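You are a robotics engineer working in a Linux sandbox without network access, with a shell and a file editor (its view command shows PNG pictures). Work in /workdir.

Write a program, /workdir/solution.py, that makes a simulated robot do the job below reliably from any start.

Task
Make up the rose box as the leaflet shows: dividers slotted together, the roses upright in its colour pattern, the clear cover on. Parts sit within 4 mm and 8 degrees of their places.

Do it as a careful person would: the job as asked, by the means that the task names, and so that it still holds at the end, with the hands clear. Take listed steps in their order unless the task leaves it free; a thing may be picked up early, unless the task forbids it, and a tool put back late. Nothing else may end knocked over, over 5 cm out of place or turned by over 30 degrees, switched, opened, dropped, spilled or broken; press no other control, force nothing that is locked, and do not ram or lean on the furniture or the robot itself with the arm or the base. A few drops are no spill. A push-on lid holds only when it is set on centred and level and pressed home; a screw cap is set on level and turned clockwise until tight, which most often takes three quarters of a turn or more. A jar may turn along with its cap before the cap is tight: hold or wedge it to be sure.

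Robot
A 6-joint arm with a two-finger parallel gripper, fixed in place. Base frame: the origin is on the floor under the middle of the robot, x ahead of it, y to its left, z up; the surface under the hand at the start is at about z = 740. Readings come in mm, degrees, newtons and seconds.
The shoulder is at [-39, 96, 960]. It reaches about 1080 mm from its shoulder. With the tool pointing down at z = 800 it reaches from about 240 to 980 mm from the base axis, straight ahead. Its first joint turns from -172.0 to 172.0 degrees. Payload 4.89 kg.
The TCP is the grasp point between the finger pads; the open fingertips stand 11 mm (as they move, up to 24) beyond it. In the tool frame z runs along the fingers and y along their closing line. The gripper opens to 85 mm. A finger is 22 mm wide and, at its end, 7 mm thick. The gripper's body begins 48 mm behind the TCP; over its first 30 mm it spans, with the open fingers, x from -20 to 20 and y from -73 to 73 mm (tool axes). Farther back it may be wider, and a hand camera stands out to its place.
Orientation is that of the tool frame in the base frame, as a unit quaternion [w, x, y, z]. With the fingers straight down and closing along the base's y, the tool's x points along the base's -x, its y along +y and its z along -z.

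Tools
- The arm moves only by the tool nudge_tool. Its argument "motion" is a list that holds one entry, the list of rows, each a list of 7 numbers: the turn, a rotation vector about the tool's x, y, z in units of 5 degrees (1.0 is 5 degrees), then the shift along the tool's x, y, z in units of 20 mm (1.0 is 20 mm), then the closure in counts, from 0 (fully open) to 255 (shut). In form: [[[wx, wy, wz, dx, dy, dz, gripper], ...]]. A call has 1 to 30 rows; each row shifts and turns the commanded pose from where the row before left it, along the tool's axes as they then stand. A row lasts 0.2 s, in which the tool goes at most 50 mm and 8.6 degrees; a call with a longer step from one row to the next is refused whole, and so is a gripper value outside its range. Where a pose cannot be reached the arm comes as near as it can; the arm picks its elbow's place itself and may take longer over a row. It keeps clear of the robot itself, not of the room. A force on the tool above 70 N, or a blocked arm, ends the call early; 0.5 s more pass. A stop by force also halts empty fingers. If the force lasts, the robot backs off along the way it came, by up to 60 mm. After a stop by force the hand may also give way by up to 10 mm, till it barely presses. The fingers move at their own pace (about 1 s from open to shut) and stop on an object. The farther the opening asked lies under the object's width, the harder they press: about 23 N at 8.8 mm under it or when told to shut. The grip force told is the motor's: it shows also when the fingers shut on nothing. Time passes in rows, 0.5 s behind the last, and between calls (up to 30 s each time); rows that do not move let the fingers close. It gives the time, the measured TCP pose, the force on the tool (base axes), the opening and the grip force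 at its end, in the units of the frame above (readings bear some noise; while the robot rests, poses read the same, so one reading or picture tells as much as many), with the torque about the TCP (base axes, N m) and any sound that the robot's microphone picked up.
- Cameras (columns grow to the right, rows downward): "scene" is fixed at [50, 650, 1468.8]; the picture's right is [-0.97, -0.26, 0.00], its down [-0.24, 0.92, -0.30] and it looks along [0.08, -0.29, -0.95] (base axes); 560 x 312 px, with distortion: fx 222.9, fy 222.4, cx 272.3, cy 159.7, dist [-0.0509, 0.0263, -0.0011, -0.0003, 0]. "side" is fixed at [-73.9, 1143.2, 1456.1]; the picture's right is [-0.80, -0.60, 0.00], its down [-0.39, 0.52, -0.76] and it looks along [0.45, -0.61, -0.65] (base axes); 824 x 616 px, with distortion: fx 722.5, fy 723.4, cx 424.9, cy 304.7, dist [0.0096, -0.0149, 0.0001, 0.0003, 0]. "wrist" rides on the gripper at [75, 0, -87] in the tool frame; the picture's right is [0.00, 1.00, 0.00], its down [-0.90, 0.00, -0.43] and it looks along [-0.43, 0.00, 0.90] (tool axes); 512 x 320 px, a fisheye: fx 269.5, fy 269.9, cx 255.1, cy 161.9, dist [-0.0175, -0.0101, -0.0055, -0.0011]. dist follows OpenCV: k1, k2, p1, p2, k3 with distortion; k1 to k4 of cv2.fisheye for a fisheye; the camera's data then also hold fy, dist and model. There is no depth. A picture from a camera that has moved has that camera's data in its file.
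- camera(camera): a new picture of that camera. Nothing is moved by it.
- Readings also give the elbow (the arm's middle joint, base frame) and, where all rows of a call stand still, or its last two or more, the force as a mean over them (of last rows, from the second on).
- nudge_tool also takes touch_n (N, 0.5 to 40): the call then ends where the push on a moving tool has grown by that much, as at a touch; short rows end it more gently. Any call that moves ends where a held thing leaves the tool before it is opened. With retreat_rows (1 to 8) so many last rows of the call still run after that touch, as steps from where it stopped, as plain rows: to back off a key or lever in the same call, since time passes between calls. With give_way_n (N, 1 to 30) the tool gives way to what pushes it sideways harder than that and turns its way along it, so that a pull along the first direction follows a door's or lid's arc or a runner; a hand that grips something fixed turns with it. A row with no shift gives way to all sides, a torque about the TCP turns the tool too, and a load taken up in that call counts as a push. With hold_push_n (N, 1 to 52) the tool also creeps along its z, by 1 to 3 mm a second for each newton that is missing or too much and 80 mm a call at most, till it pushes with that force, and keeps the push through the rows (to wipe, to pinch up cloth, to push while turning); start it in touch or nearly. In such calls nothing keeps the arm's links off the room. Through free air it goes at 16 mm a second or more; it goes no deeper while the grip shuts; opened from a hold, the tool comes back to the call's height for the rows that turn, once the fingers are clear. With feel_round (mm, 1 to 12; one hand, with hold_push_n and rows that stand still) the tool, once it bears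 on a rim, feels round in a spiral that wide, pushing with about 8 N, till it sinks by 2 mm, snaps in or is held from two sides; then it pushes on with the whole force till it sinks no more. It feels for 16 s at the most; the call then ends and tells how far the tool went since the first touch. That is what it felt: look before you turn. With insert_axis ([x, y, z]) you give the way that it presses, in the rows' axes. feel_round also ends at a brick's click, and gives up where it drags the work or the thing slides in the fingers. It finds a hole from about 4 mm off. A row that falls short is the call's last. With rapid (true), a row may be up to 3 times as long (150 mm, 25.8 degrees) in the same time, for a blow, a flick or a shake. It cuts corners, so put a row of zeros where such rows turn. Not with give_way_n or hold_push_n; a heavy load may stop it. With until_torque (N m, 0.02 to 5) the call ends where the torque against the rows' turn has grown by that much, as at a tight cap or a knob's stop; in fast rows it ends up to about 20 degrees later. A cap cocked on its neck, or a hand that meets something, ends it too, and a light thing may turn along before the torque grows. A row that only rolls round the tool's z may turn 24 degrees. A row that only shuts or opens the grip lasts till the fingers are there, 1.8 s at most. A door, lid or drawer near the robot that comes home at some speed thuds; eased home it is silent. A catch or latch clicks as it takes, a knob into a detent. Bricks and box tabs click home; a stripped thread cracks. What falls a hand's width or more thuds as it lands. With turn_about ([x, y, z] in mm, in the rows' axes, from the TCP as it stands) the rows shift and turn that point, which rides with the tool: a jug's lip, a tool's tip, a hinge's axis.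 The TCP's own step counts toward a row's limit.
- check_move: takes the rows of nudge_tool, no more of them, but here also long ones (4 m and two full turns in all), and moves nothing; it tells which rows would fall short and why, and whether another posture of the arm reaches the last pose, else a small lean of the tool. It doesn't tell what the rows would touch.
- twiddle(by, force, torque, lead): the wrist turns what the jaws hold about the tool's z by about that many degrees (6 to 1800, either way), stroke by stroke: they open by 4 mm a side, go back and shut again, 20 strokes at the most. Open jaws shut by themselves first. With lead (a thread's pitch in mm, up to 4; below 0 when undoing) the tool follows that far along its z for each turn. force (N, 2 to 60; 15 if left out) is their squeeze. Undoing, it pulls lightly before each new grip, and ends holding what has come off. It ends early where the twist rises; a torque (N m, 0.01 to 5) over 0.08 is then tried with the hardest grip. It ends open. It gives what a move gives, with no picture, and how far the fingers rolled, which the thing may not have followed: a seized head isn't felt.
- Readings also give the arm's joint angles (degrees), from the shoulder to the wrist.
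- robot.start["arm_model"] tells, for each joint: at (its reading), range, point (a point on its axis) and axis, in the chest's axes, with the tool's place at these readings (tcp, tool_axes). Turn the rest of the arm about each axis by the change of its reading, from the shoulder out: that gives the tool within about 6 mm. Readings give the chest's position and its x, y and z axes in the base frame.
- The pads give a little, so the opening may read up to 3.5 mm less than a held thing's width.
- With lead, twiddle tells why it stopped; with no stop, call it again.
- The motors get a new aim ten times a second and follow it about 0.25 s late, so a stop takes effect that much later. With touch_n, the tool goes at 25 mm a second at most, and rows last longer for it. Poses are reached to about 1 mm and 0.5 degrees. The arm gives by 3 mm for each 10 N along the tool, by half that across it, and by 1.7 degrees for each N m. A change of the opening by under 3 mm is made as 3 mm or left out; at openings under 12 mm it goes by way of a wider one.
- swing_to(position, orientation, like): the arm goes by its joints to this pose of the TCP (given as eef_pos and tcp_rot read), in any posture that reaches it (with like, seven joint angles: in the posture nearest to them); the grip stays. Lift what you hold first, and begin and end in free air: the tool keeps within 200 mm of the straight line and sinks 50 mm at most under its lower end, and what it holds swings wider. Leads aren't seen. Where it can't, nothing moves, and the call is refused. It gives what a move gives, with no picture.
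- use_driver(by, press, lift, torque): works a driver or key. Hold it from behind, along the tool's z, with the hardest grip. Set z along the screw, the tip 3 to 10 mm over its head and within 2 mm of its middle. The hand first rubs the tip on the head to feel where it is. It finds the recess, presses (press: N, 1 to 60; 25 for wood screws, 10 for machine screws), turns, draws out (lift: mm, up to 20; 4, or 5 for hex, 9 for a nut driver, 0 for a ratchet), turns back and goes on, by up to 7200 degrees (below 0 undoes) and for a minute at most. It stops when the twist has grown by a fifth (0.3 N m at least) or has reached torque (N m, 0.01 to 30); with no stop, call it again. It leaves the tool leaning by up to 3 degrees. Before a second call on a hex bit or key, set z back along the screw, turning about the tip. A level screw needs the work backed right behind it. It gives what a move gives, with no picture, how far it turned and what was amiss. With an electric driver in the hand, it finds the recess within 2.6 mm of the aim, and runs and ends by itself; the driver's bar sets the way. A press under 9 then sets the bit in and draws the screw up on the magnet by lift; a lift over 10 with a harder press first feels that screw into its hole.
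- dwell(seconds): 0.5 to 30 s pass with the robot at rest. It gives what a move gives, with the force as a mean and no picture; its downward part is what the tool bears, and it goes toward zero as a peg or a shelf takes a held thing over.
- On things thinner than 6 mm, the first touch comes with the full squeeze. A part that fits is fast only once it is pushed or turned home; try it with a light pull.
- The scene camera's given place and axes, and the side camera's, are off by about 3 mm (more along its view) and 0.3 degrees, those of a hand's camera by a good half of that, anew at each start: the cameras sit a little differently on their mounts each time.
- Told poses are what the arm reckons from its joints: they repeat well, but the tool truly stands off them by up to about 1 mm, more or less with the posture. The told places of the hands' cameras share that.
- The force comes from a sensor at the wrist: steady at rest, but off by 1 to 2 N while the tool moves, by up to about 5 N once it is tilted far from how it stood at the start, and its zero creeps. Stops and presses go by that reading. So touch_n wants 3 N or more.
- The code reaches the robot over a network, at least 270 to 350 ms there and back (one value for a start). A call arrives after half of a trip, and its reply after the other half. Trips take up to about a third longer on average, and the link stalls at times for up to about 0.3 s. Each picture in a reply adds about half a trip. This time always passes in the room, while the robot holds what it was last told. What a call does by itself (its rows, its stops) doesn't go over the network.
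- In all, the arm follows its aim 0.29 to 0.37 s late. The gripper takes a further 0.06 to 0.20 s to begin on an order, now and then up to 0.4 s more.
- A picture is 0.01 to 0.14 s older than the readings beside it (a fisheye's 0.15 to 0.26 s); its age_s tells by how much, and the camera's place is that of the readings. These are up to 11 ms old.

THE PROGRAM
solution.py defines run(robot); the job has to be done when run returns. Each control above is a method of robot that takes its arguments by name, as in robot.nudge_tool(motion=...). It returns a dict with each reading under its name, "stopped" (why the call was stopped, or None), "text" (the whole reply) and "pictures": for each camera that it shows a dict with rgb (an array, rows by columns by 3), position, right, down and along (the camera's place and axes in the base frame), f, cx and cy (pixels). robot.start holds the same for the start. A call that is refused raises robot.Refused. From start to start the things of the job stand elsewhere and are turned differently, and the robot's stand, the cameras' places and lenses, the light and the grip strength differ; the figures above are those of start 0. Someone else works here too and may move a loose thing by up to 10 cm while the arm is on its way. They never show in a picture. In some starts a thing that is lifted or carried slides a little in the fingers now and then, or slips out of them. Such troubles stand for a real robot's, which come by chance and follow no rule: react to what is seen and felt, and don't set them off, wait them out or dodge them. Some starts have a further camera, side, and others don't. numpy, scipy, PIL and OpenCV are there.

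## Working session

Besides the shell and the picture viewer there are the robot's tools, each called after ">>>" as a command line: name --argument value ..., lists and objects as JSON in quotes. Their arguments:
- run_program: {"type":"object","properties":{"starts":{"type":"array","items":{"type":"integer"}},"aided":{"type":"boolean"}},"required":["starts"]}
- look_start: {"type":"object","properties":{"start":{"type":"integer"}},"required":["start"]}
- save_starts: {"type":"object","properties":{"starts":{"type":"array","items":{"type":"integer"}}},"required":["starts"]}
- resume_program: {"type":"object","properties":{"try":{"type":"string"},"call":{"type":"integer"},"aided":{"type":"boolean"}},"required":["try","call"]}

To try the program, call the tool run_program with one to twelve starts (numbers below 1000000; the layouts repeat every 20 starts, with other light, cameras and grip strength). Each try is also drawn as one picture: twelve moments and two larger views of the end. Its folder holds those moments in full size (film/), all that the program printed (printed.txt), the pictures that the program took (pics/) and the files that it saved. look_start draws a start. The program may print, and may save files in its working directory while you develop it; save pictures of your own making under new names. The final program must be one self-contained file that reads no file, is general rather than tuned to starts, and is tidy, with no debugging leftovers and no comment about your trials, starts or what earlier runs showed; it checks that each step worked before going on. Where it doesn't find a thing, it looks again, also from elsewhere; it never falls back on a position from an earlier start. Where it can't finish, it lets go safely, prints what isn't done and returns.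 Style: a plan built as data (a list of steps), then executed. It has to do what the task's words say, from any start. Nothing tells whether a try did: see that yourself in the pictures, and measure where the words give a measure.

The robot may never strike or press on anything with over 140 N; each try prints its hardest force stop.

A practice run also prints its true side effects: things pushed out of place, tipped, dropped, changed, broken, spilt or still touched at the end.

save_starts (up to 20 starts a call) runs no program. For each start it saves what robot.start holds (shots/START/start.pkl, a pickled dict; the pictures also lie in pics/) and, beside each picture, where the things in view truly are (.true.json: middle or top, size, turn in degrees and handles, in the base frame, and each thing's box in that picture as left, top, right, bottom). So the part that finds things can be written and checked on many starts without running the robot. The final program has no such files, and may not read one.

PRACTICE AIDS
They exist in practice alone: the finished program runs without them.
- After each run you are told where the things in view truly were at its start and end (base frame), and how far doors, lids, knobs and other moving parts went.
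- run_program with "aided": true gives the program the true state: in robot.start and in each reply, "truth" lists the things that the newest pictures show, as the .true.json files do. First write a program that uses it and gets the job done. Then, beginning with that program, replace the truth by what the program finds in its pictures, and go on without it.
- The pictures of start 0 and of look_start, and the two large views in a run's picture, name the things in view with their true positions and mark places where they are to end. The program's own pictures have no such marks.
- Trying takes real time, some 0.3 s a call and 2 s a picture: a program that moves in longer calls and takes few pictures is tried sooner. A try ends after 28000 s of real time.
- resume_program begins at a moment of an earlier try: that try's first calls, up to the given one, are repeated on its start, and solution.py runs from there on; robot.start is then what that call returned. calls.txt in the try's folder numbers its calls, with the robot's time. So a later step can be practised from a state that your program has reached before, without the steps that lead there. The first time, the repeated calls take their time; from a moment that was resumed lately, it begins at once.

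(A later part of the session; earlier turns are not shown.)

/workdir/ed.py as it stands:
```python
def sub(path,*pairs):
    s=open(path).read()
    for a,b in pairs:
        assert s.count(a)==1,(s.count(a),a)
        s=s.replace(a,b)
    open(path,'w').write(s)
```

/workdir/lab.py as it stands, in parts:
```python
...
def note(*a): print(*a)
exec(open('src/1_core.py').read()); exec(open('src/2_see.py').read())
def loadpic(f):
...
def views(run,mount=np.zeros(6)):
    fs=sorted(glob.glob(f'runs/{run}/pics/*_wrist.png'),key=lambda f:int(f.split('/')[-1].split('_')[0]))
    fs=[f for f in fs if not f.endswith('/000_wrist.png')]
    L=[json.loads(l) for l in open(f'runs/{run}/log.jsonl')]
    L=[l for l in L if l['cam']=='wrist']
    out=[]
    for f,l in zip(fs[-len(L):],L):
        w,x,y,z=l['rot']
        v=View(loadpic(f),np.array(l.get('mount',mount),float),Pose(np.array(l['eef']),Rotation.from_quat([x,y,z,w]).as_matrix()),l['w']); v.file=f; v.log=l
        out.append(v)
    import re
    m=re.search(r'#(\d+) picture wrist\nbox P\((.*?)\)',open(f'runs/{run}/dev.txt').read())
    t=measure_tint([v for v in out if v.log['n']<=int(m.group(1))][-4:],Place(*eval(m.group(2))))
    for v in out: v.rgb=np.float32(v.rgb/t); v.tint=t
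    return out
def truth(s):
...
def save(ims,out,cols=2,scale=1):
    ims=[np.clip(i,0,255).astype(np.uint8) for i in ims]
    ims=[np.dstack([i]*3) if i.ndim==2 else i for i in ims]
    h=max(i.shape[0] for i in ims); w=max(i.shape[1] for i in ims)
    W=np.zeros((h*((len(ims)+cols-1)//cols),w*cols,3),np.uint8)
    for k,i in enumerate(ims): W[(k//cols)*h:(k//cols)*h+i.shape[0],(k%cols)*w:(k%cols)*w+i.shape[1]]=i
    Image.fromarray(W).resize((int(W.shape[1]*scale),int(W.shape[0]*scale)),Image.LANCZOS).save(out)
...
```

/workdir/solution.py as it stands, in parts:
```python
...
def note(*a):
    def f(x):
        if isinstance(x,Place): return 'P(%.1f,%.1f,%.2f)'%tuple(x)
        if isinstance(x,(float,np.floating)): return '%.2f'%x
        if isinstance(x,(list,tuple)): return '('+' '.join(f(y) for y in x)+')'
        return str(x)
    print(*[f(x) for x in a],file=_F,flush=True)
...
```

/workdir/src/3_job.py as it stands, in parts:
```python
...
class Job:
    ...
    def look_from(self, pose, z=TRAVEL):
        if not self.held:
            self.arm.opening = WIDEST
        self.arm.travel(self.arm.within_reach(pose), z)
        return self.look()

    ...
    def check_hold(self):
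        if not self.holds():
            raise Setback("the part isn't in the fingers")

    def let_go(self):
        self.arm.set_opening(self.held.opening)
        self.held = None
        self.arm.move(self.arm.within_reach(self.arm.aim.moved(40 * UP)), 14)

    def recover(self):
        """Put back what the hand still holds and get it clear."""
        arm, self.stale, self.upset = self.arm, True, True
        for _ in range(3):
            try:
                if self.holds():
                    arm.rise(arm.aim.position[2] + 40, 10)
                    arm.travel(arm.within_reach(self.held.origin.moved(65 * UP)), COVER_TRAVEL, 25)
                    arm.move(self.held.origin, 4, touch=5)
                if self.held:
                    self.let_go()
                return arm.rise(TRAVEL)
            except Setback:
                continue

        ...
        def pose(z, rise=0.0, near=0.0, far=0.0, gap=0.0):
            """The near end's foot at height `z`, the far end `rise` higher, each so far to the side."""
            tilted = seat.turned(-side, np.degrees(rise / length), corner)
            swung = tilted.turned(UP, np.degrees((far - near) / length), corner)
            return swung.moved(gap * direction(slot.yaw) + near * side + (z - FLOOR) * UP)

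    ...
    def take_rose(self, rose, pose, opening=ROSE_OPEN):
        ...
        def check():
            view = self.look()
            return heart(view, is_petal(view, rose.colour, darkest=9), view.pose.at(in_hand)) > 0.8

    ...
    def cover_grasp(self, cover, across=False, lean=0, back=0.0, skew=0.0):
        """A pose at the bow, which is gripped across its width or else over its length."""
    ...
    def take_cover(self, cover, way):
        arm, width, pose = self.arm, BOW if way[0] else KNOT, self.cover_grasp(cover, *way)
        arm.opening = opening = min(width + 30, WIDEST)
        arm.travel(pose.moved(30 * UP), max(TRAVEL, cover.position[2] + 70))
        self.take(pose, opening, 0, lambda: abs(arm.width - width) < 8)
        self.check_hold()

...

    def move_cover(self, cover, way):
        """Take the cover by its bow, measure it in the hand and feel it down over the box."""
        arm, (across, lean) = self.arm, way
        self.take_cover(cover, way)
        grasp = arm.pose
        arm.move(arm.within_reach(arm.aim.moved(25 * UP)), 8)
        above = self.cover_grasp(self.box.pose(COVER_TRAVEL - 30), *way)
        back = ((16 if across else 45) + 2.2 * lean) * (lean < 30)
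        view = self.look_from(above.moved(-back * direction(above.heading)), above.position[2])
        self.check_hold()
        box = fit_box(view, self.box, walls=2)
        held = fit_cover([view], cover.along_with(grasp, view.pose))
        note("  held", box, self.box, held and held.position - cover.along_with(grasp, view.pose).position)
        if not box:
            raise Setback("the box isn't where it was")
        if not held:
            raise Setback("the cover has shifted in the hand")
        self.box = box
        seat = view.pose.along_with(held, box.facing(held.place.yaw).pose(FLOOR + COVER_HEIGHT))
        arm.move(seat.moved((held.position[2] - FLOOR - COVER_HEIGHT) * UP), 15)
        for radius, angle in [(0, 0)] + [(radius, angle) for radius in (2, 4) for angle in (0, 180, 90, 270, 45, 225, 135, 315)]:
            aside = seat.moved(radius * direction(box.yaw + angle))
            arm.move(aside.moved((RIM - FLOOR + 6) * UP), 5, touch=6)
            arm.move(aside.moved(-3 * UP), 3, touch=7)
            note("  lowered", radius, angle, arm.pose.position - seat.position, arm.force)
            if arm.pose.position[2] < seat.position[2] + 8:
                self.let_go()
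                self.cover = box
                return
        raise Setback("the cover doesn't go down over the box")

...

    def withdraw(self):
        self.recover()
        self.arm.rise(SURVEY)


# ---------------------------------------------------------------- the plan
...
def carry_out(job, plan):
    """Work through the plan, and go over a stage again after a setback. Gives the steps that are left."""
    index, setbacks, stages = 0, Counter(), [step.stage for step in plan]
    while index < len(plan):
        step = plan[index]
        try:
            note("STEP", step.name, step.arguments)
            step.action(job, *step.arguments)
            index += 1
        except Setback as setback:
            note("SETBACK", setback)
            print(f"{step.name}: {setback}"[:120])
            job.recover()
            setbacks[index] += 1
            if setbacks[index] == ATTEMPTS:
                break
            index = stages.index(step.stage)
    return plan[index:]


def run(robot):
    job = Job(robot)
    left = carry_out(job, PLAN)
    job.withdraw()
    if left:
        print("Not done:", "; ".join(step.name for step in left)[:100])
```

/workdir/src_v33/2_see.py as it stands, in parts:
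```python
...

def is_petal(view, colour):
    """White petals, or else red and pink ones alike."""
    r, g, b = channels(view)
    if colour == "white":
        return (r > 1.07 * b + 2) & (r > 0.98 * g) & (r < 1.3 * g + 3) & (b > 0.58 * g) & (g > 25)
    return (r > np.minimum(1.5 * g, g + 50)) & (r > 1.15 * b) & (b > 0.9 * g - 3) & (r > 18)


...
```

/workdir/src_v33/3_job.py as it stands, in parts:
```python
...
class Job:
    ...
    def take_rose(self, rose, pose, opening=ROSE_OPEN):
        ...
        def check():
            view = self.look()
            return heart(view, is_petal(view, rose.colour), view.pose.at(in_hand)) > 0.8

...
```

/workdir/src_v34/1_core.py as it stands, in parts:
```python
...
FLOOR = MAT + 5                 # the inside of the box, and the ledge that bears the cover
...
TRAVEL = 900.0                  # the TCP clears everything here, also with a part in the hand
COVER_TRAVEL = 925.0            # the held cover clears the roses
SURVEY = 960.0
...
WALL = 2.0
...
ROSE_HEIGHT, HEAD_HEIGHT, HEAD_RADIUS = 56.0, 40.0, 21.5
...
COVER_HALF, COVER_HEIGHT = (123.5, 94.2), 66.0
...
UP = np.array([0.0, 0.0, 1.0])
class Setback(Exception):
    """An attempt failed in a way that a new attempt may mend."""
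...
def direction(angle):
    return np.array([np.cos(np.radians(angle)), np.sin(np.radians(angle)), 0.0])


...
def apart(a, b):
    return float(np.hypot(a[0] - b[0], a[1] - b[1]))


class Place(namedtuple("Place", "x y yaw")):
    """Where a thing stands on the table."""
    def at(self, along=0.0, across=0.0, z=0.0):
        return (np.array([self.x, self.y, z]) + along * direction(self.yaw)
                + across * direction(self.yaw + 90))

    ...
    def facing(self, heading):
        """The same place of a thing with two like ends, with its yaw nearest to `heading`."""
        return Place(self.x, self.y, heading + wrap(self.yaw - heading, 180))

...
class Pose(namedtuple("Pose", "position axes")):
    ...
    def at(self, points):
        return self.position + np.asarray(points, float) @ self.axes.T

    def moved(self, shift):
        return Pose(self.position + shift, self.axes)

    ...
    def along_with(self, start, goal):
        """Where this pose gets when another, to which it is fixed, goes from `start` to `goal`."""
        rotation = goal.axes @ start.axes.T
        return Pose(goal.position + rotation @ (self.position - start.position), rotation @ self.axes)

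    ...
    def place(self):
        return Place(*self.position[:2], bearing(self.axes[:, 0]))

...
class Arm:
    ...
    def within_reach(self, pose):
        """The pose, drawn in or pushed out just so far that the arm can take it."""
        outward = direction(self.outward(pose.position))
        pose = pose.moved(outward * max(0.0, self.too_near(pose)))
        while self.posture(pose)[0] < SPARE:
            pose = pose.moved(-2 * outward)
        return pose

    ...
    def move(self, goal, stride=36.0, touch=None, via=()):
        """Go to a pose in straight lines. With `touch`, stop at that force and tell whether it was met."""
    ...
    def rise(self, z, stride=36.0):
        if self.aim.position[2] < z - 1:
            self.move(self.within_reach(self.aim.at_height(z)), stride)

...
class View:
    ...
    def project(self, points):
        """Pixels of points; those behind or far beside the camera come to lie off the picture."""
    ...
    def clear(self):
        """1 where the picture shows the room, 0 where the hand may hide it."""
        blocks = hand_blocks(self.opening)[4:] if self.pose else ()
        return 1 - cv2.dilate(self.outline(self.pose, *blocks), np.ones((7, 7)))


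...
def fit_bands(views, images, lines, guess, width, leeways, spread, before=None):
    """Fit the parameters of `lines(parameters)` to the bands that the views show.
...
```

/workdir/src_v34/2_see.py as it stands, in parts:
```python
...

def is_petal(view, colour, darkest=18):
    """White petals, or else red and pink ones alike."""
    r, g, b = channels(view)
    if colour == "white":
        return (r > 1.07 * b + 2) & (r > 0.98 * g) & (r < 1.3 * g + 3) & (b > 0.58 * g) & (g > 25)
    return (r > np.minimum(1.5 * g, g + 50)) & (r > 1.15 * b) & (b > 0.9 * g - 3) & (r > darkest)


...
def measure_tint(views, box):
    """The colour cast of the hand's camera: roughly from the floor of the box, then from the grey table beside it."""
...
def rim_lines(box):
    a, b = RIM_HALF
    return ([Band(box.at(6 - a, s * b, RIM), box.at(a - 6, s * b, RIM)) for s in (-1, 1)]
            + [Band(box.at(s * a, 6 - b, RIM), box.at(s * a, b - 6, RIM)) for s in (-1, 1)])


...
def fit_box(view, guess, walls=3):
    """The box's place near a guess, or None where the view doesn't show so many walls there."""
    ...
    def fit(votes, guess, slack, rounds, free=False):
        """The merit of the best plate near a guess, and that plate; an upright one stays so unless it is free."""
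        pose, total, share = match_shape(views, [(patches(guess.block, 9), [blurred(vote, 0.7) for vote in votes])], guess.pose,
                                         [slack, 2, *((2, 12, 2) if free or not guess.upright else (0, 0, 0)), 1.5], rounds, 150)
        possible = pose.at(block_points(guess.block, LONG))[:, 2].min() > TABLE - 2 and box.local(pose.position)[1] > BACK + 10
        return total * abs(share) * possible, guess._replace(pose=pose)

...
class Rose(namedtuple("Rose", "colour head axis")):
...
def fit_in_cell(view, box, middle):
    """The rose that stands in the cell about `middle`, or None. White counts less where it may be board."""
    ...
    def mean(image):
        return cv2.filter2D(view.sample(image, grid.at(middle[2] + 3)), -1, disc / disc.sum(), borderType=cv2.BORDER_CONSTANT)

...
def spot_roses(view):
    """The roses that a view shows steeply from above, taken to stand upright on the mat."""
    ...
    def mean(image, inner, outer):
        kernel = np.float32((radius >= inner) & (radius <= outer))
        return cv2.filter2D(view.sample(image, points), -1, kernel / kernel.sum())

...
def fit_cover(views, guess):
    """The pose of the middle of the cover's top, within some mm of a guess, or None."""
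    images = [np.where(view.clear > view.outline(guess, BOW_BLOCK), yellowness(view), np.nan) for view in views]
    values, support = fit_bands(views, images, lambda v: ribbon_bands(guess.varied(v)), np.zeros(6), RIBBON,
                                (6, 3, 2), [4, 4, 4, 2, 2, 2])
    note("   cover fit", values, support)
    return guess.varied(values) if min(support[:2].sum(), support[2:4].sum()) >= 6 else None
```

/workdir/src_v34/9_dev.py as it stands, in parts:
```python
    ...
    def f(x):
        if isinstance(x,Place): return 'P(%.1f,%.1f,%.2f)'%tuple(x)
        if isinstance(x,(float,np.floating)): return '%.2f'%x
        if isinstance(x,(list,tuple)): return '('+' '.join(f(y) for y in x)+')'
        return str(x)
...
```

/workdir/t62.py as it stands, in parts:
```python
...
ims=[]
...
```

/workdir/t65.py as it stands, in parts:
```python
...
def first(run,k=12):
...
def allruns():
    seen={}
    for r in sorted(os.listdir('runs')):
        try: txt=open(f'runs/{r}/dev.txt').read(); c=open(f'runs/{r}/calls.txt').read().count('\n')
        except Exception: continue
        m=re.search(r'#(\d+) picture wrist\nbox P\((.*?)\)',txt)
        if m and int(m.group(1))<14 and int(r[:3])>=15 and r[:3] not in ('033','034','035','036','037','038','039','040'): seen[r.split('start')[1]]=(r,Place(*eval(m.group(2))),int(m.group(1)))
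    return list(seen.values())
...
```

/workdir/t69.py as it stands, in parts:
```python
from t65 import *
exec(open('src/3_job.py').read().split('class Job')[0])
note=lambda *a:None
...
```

View /workdir/o.png

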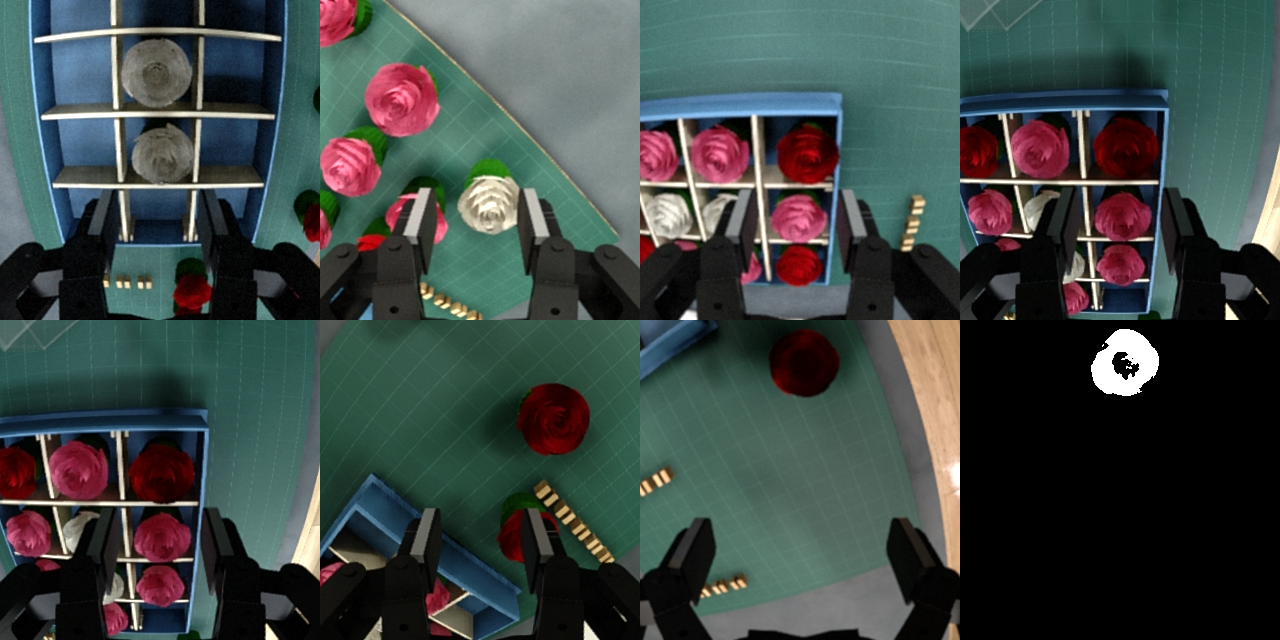

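```bash
cd /workdir && cat > t79.py <<'E'
from t65 import *
import lab; lab.note=lambda *a:None
R=[r for r in sorted(os.listdir('runs')) if r[:3] in ('042','041')][int(sys.argv[1])::2]
D=[];C=[]
for r in R:
    txt=open(f'runs/{r}/dev.txt').read()
    box=Place(*eval(re.search(r'\nbox P\((.*?)\)',txt).group(1))); n0=int(re.search(r'#(\d+) picture wrist\nbox P',txt).group(1))
    A=first(r,999); k=[v.log['n'] for v in A].index(n0); t=measure_tint(A[k-3:k+1],box); V={v.log['n']:v for v in A}
    def both(f):
        out=[]
        for d in (18,9):
            lab.is_petal.__defaults__=(d,); out.append(f())
        return out
    for m in re.finditer(r'#(\d+) picture wrist\n.*\n   #(\d+) picture wrist\n  rose red \[(.*?)\]',txt):
        v=V[int(m.group(1))]; v.rgb=np.float32(v.rgb/t); p=np.array([float(x) for x in m.group(3).split()])
        a,b=both(lambda:[q for q in spot_roses(v) if apart(q.head,p)<10])
        D.append(apart(a[0].head,b[0].head) if a and b else -1 if a else -2)
    for m in re.finditer(r'#(\d+) picture wrist\n  box P\((.*?)\)\n  in cell \((.*?)\) (.*)',txt):
        if abs(float(m.group(3).split()[0]))<80 or float(m.group(3).split()[1])==0: continue
        v=V[int(m.group(1))]; v.rgb=np.float32(v.rgb/t); bx=Place(*eval(m.group(2))); mid=bx.at(*map(float,m.group(3).split()),FLOOR+HEAD_HEIGHT)
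        a,b=both(lambda:fit_in_cell(v,bx,mid))
        if a or b: C.append(apart(a.head,b.head) if a and b else -1 if a else -2)
print(np.sort(D).round(1)); print(np.sort(C).round(1))
E
(timeout 570 python3 t79.py 0 > a.txt 2>&1 &  timeout 570 python3 t79.py 1 > b.txt 2>&1; wait); cat a.txt b.txt
```

```text
[0.  0.  0.  0.  0.  0.  0.  0.  0.  0.  0.  0.  0.  0.  0.  0.  0.  0.  0.  0.  0.  0.  0.  0.  0.  0.  0.  0.  0.  0.  0.  0.  0.1 0.1 0.1 0.1 0.1 0.1 0.2 0.2 0.5 0.5]
[0.  0.  0.  0.  0.  0.  0.  0.  0.  0.  0.  0.  0.  0.  0.  0.  0.  0.  0.  0.  0.  0.  0.  0.  0.  0.  0.  0.  0.  0.  0.  0.  0.  0.  0.  0.  0.  0.  0.  0.  0.  0.  0.  0.  0.  0.  0.  0.1 0.1 0.1 0.1 0.1 0.1 0.1
 0.1 0.1 0.1 0.1 0.1 0.1 0.1 0.1 0.1 0.1 0.1 0.1 0.1 0.1 0.1 0.1 0.1 0.1 0.2 0.2 0.2 0.2 0.2 0.2 0.2 0.2 0.2 0.2 0.2 0.2 0.2 0.2 0.2 0.2 0.3 0.3 0.3 0.3 0.3 0.3 0.3 0.3 0.4 0.4 0.4 0.4]
[0.  0.  0.  0.  0.  0.  0.  0.  0.  0.  0.  0.  0.  0.  0.  0.  0.  0.  0.  0.  0.  0.  0.  0.  0.  0.  0.  0.  0.  0.  0.  0.  0.  0.  0.  0.  0.  0.  0.  0.  0.  0.  0.  0.  0.  0.  0.  0.  0.  0.1 0.1 0.1 0.1 0.1
 0.6]
[0.  0.  0.  0.  0.  0.  0.  0.  0.  0.  0.  0.  0.  0.  0.  0.  0.  0.  0.  0.  0.  0.  0.  0.  0.  0.  0.  0.  0.  0.  0.  0.  0.  0.  0.  0.  0.  0.  0.  0.  0.  0.1 0.1 0.1 0.1 0.1 0.1 0.1 0.1 0.1 0.1 0.1 0.1 0.1
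 0.1 0.1 0.1 0.1 0.1 0.1 0.1 0.1 0.1 0.1 0.1 0.1 0.1 0.1 0.1 0.1 0.1 0.1 0.1 0.1 0.1 0.1 0.2 0.2 0.2 0.2 0.2 0.2 0.2 0.2 0.2 0.2 0.2 0.2 0.2 0.2 0.2 0.2 0.2 0.2 0.2 0.2 0.2 0.2 0.2 0.2 0.2 0.2 0.2 0.2 0.3 0.3 0.3 0.3
 0.3 0.3 0.3 0.4 0.4 0.4 0.4 0.4]
```

```bash
cd /workdir && python3 - <<'E'
from ed import sub
sub('src/2_see.py',('def is_petal(view, colour, darkest=18):','def is_petal(view, colour):'),('(r > darkest)','(r > 9)'))
sub('src/3_job.py',('is_petal(view, rose.colour, darkest=9)','is_petal(view, rose.colour)'))
E
grep -l "held None" runs/0[2-4]*/dev.txt; for r in runs/0{25,27,28,30,31,41,42}*; do grep -h -A3 "^  way (.* \(2\|3\|4\)[05])" $r/dev.txt | grep "way" | tr '\n' ' '; done; echo
cat > t80.py <<'E'
from t65 import *
import lab; lab.note=lambda *a:None
r='042_start281'; txt=open(f'runs/{r}/dev.txt').read()
ns=[int(x) for x in re.findall(r"#(\d+) picture wrist\n   cover fit.*\n  held",txt)]
A=first(r,999); box=Place(844,105.8,134.97); t=measure_tint(A[1:5],box); V={v.log['n']:v for v in A}; ims=[]
for n in ns:
    v=V[n]; v.rgb=np.float32(v.rgb/t)
    print(fit_bands([v],[v.rgb.mean(2)],lambda q:rim_lines(Place(*q)),box,WALL,(5,2,1.2),[20,20,10]))
    im=v.rgb.copy()
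    for b in rim_lines(box):
        for p in v.project(np.linspace(b.start,b.end,15)): cv2.circle(im,tuple(int(x) for x in p),1,(255,0,255),-1)
    ims.append(im)
save(ims,'o.png',2,1.3)
E
python3 t80.py
```

```text
runs/042_start281/dev.txt
  way (False 25)   way (False 40)   way (True 45)   way (False 35)   way (False 40)   way (True 40)   way (True 40)   way (False 25)   way (True 45)   way (False 35)   way (False 35)   way (False 20)   way (False 40)   way (True 40)   way (False 25) 
(array([844.925, 106.035, 134.758]), array([40, 40,  2,  0]))
(array([843.751, 106.358, 134.896]), array([40, 39, 22,  0]))
```

View /workdir/o.png

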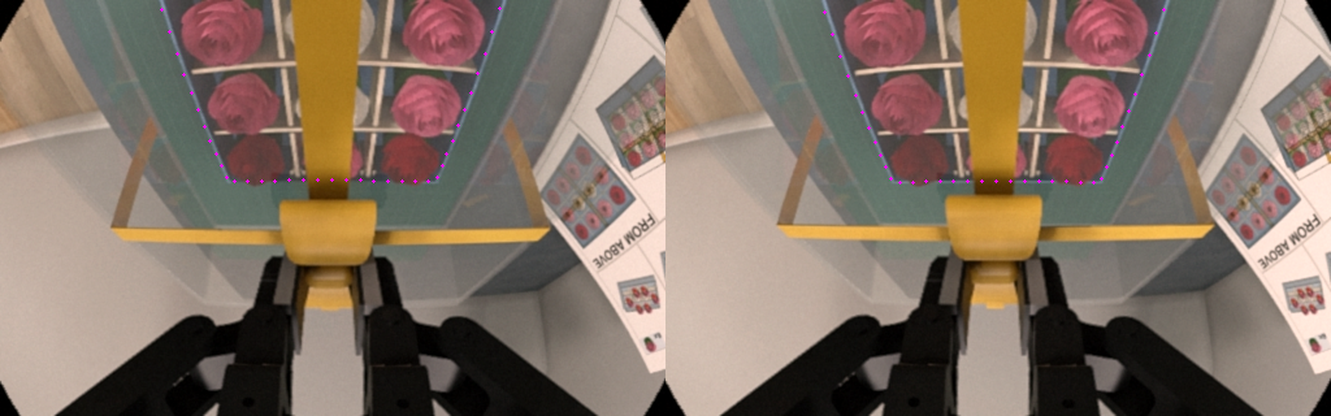

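```bash
cd /workdir && python3 - <<'E'
from ed import sub
sub('src/3_job.py',('''    def move_cover(self, cover, way):
        """Take the cover by its bow, measure it in the hand and feel it down over the box."""
        arm, (across, lean) = self.arm, way
        self.take_cover(cover, way)
        grasp = arm.pose
        arm.move(arm.within_reach(arm.aim.moved(25 * UP)), 8)
        above = self.cover_grasp(self.box.pose(COVER_TRAVEL - 30), *way)
        back = ((16 if across else 45) + 2.2 * lean) * (lean < 30)
        view = self.look_from(above.moved(-back * direction(above.heading)), above.position[2])
        self.check_hold()
        box = fit_box(view, self.box, walls=2)
        held = fit_cover([view], cover.along_with(grasp, view.pose))
        note("  held", box, self.box, held and held.position - cover.along_with(grasp, view.pose).position)
        if not box:
            raise Setback("the box isn't where it was")
        if not held:
            raise Setback("the cover has shifted in the hand")
        self.box = box
        seat = view.pose.along_with(held, box.facing(held.place.yaw).pose(FLOOR + COVER_HEIGHT))
        arm.move(seat.moved((held.position[2] - FLOOR - COVER_HEIGHT) * UP), 15)
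        for radius, angle in [(0, 0)] + [(radius, angle) for radius in (2, 4) for angle in (0, 180, 90, 270, 45, 225, 135, 315)]:
            aside = seat.moved(radius * direction(box.yaw + angle))
''','''    def aim_cover(self, cover, way):
        """Bring the held cover over the box and measure both; gives the hand's pose at which the cover sits."""
        arm, grasp, (across, lean) = self.arm, self.arm.pose, way
        arm.move(arm.within_reach(arm.aim.moved(25 * UP)), 8)
        above = self.cover_grasp(self.box.pose(COVER_TRAVEL - 30), *way)
        back = ((16 if across else 45) + 2.2 * lean) * (lean < 30)
        for further in (0, 25, -15):
            view = self.look_from(above.moved(-(back + further) * direction(above.heading)), above.position[2])
            self.check_hold()
            box, held = fit_box(view, self.box, walls=2), fit_cover([view], cover.along_with(grasp, view.pose))
            note("  held", box, self.box, held and held.position - cover.along_with(grasp, view.pose).position)
            if box and held:
                self.box = box
                seat = view.pose.along_with(held, box.facing(held.place.yaw).pose(FLOOR + COVER_HEIGHT))
                arm.move(seat.moved((held.position[2] - FLOOR - COVER_HEIGHT) * UP), 15)
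                return seat
        raise Setback("the cover has shifted in the hand" if box else "the box isn't where it was")

    def move_cover(self, cover, way):
        """Take the cover by its bow and feel it down over the box."""
        self.take_cover(cover, way)
        arm, seat = self.arm, self.aim_cover(cover, way)
        for radius, angle in [(0, 0), *product((2, 4), (0, 180, 90, 270, 45, 225, 135, 315))]:
            aside = seat.moved(radius * direction(self.box.yaw + angle))
'''),
('''                self.let_go()
                self.cover = box
                return
''','''                self.let_go()
                self.cover = self.box
                return
'''),
('''    def withdraw(self):
        self.recover()
        self.arm.rise(SURVEY)

''',''),
('''    def recover(self):
        """Put back what the hand still holds and get it clear."""
''','''    def recover(self, z=TRAVEL):
        """Put back what the hand still holds and get it clear, up to the height `z`."""
'''),
('return arm.rise(TRAVEL)\n            except','return arm.rise(z)\n            except'),
('''        except Setback as setback:
            note("SETBACK", setback)
            print(f"{step.name}: {setback}"[:120])
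''','''        except (Setback, ValueError) as setback:    # the latter from a fit that has nothing to go by
            note("SETBACK", repr(setback))
            print(f"{step.name}: {setback}")
'''),
('''    job.withdraw()
    if left:
        print("Not done:", "; ".join(step.name for step in left)[:100])
''','''    job.recover(SURVEY)
    if left:
        print("Not done:", "; ".join(dict.fromkeys(step.name for step in left)))
'''))
E
cat > final.sh <<'E'
cat src/1_core.py src/2_see.py src/3_job.py | grep -v '^\s*note(' > solution.py && python3 -m py_compile solution.py
E
sh final.sh; grep -n "note" solution.py; awk 'length>120{print FILENAME":"FNR": "$0}' src/1_core.py src/2_see.py src/3_job.py | grep -v " note("; python3 -c "import pyflakes" ; wc solution.py
```

```text
1302:        """Look over the work place along the box's long axis and note where the parts are."""
src/1_core.py:330:                      *a.axes.T @ (b.position - a.position) / 20, self.opening] for a, b in zip([self.aim, *batch], batch)]
src/1_core.py:554:             parameters = least_squares(lambda values: np.concatenate([*misses(values), 0.4 * (values - guess) / spread]),
src/1_core.py:585:         found.append(np.stack([radius * ways + height * UP, np.pi * radius / count * (upward * ways - outward * UP)], 1))
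src/1_core.py:614:         collected, _ = tally(guess.at(tries[:, :3]), guess.axes @ Rotation.from_rotvec(np.radians(tries[:, 3:])).as_matrix())
src/2_see.py:22:     return (r > 1.05 * b) & (r > g) & (r < 1.3 * g) & (b > 0.62 * g) & (g > 1.45 * np.median(g[mat] if mat.any() else g))
src/2_see.py:97:         blue = cv2.morphologyEx(np.uint8(view.sample(is_blue(view, least), points) > 0.5), cv2.MORPH_OPEN, np.ones((3, 3)))
src/2_see.py:140:                                 [*guess, *np.zeros(6)], WALL, (6, 2.5, 1.2), [30, 30, 10, 2, 2, 2, 0.1, 0.1, 0.1], remount)
src/2_see.py:249:         return np.concatenate([sum(test(view.sample(vote, part)) for view, vote in zip(views, votes)) for part in parts])
src/2_see.py:252:         return [np.where(sum(view.outline(plate.pose, plate.block) for plate in known + plates), np.minimum(board, 0), board)
src/2_see.py:257:         pose, total, share = match_shape(views, [(patches(guess.block, 9), [blurred(vote, 0.7) for vote in votes])], guess.pose,
src/2_see.py:258:                                          [slack, 2, *((2, 12, 2) if free or not guess.upright else (0, 0, 0)), 1.5], rounds, 150)
src/2_see.py:259:         possible = pose.at(block_points(guess.block, LONG))[:, 2].min() > TABLE - 2 and box.local(pose.position)[1] > BACK + 10
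src/2_see.py:281:     edges = [Place(*plate.pose.at([0, 0, side * (DIVIDER_HEIGHT / 2 - 2)])[:2], plate.pose.place.yaw).pose(MAT + DIVIDER_HEIGHT / 2)
src/2_see.py:373:         return cv2.filter2D(view.sample(image, grid.at(middle[2] + 3)), -1, disc / disc.sum(), borderType=cv2.BORDER_CONSTANT)
src/2_see.py:416:     return MAT if sum(view.sample((1.0 * is_mat(view) - is_grey(view)) * view.clear, ring).sum() for view in views) >= 0 else TABLE
src/2_see.py:495:     return ([Band(cover.position + way * (inner + 10), cover.position + way * (outer - 6), z) for way, inner, outer in arms]
src/3_job.py:39:             middle, opening = rose.head - (HEAD_HEIGHT - ROSE_HEIGHT / 2) * rose.axis, ROSE_OPEN + ROSE_HEIGHT - 2 * HEAD_RADIUS
src/3_job.py:44:             yield cost + risk + 0.7 * abs(roll) + 2 * abs(shift), rose_pose(middle + shift * axes[:, 0], axes, bite), opening
src/3_job.py:216:         room = grid.cell * cv2.distanceTransform(cv2.morphologyEx(np.uint8(bare), cv2.MORPH_CLOSE, np.ones((3, 3))), cv2.DIST_L2, 3)
src/3_job.py:327:         arm.travel(arm.within_reach(grasp.along_with(place.pose(top), slot()._replace(yaw=place.yaw).pose(top + 70))), TRAVEL - 20)
src/3_job.py:328:         view = self.measure_box(lambda: grasp.along_with(place.pose(top), slot().shifted(-12).pose(top + 70)), TRAVEL - 20)
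src/3_job.py:403:             fallen = sorted((plate for plate in plates if not self.stands_well(plate)), key=lambda plate: plate.pose.axes[2, 2])
src/3_job.py:414:         views = [self.look_from(camera_pose(box.at(along, across, TRAVEL) - back * direction(box.yaw + by), box.yaw + by))
src/3_job.py:432:         actions = sorted((self.stand_divider, self.lay_on_corner, self.drag_divider), key=lambda action: action == self.vain)
src/3_job.py:442:         """Of the options (cost, pose, opening, ...), one that costs little, leaves the hand room and is new; or None."""
src/3_job.py:455:         """A pose over a plate's top edge, the opening for it, and the pose to which the shutting fingers tip the plate."""
src/3_job.py:464:                     pose = Pose(tipped.at([along, 0, DIVIDER_HEIGHT / 2 - bite]) - axes[:, 2] * tip_length(DIVIDER_THICKNESS), axes)
src/3_job.py:475:         place, along = self.free_place(plate.length, obstacles + self.obstacles()), (grasp.position - tipped.position) @ tipped.axes[:, 0]
src/3_job.py:476:         goals = [grasp.along_with(tipped, place.shifted(by=by).pose(MAT + DIVIDER_HEIGHT / 2).varied([0, 0, 0, 0, -along / 40, 0]))
src/3_job.py:516:             laid = Plate(Pose(corner.at(z=RIM + 1.5), np.stack([np.cross(normal, outward), normal, outward], 1)), plate.length)
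src/3_job.py:519:             if onward and arm.reaches(goal, goal.moved(30 * UP)) and min(thing.distance(outline).min() for thing in obstacles) > 2:
src/3_job.py:542:             room = [np.min([thing.distance(points + part * shift) for thing in obstacles], 0) for part in (0.3, 0.65, 1)]
src/3_job.py:546:             return np.mean(np.maximum(12 - np.array(room), 0) ** 3) + astray / 2 + self.generator.uniform(0, 2) - 100 * bool(free)
src/3_job.py:603:                     match = miss < 2 and abs(head[2] - MAT - HEAD_HEIGHT) < 13 and match_rose([above, aside], rose, self.box)
src/3_job.py:614:         views += [self.look_from(camera_pose(point - 70 * direction(outward + by), outward + by)) for by in (90, 0, -90)]
src/3_job.py:688:             goals = [tipped.turned(UP, arm.outward(spot) + spin - azimuth, rose.head).moved(head - rose.head) for spin in spins]
src/3_job.py:721:             self.upset = any(self.is_astray(rose) and self.tries_at(rose) < 3 and self.set_aside(rose) for rose in roses)
src/3_job.py:774:         views = [self.look_from(camera_pose(guess.at(z=SURVEY - 20) - 70 * direction(outward + by), outward + by), SURVEY - 20)
  2068  12693 104777 solution.pyTraceback (most recent call last):
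  File "<string>", line 1, in <module>
    import pyflakes
ModuleNotFoundError: No module named 'pyflakes'
```

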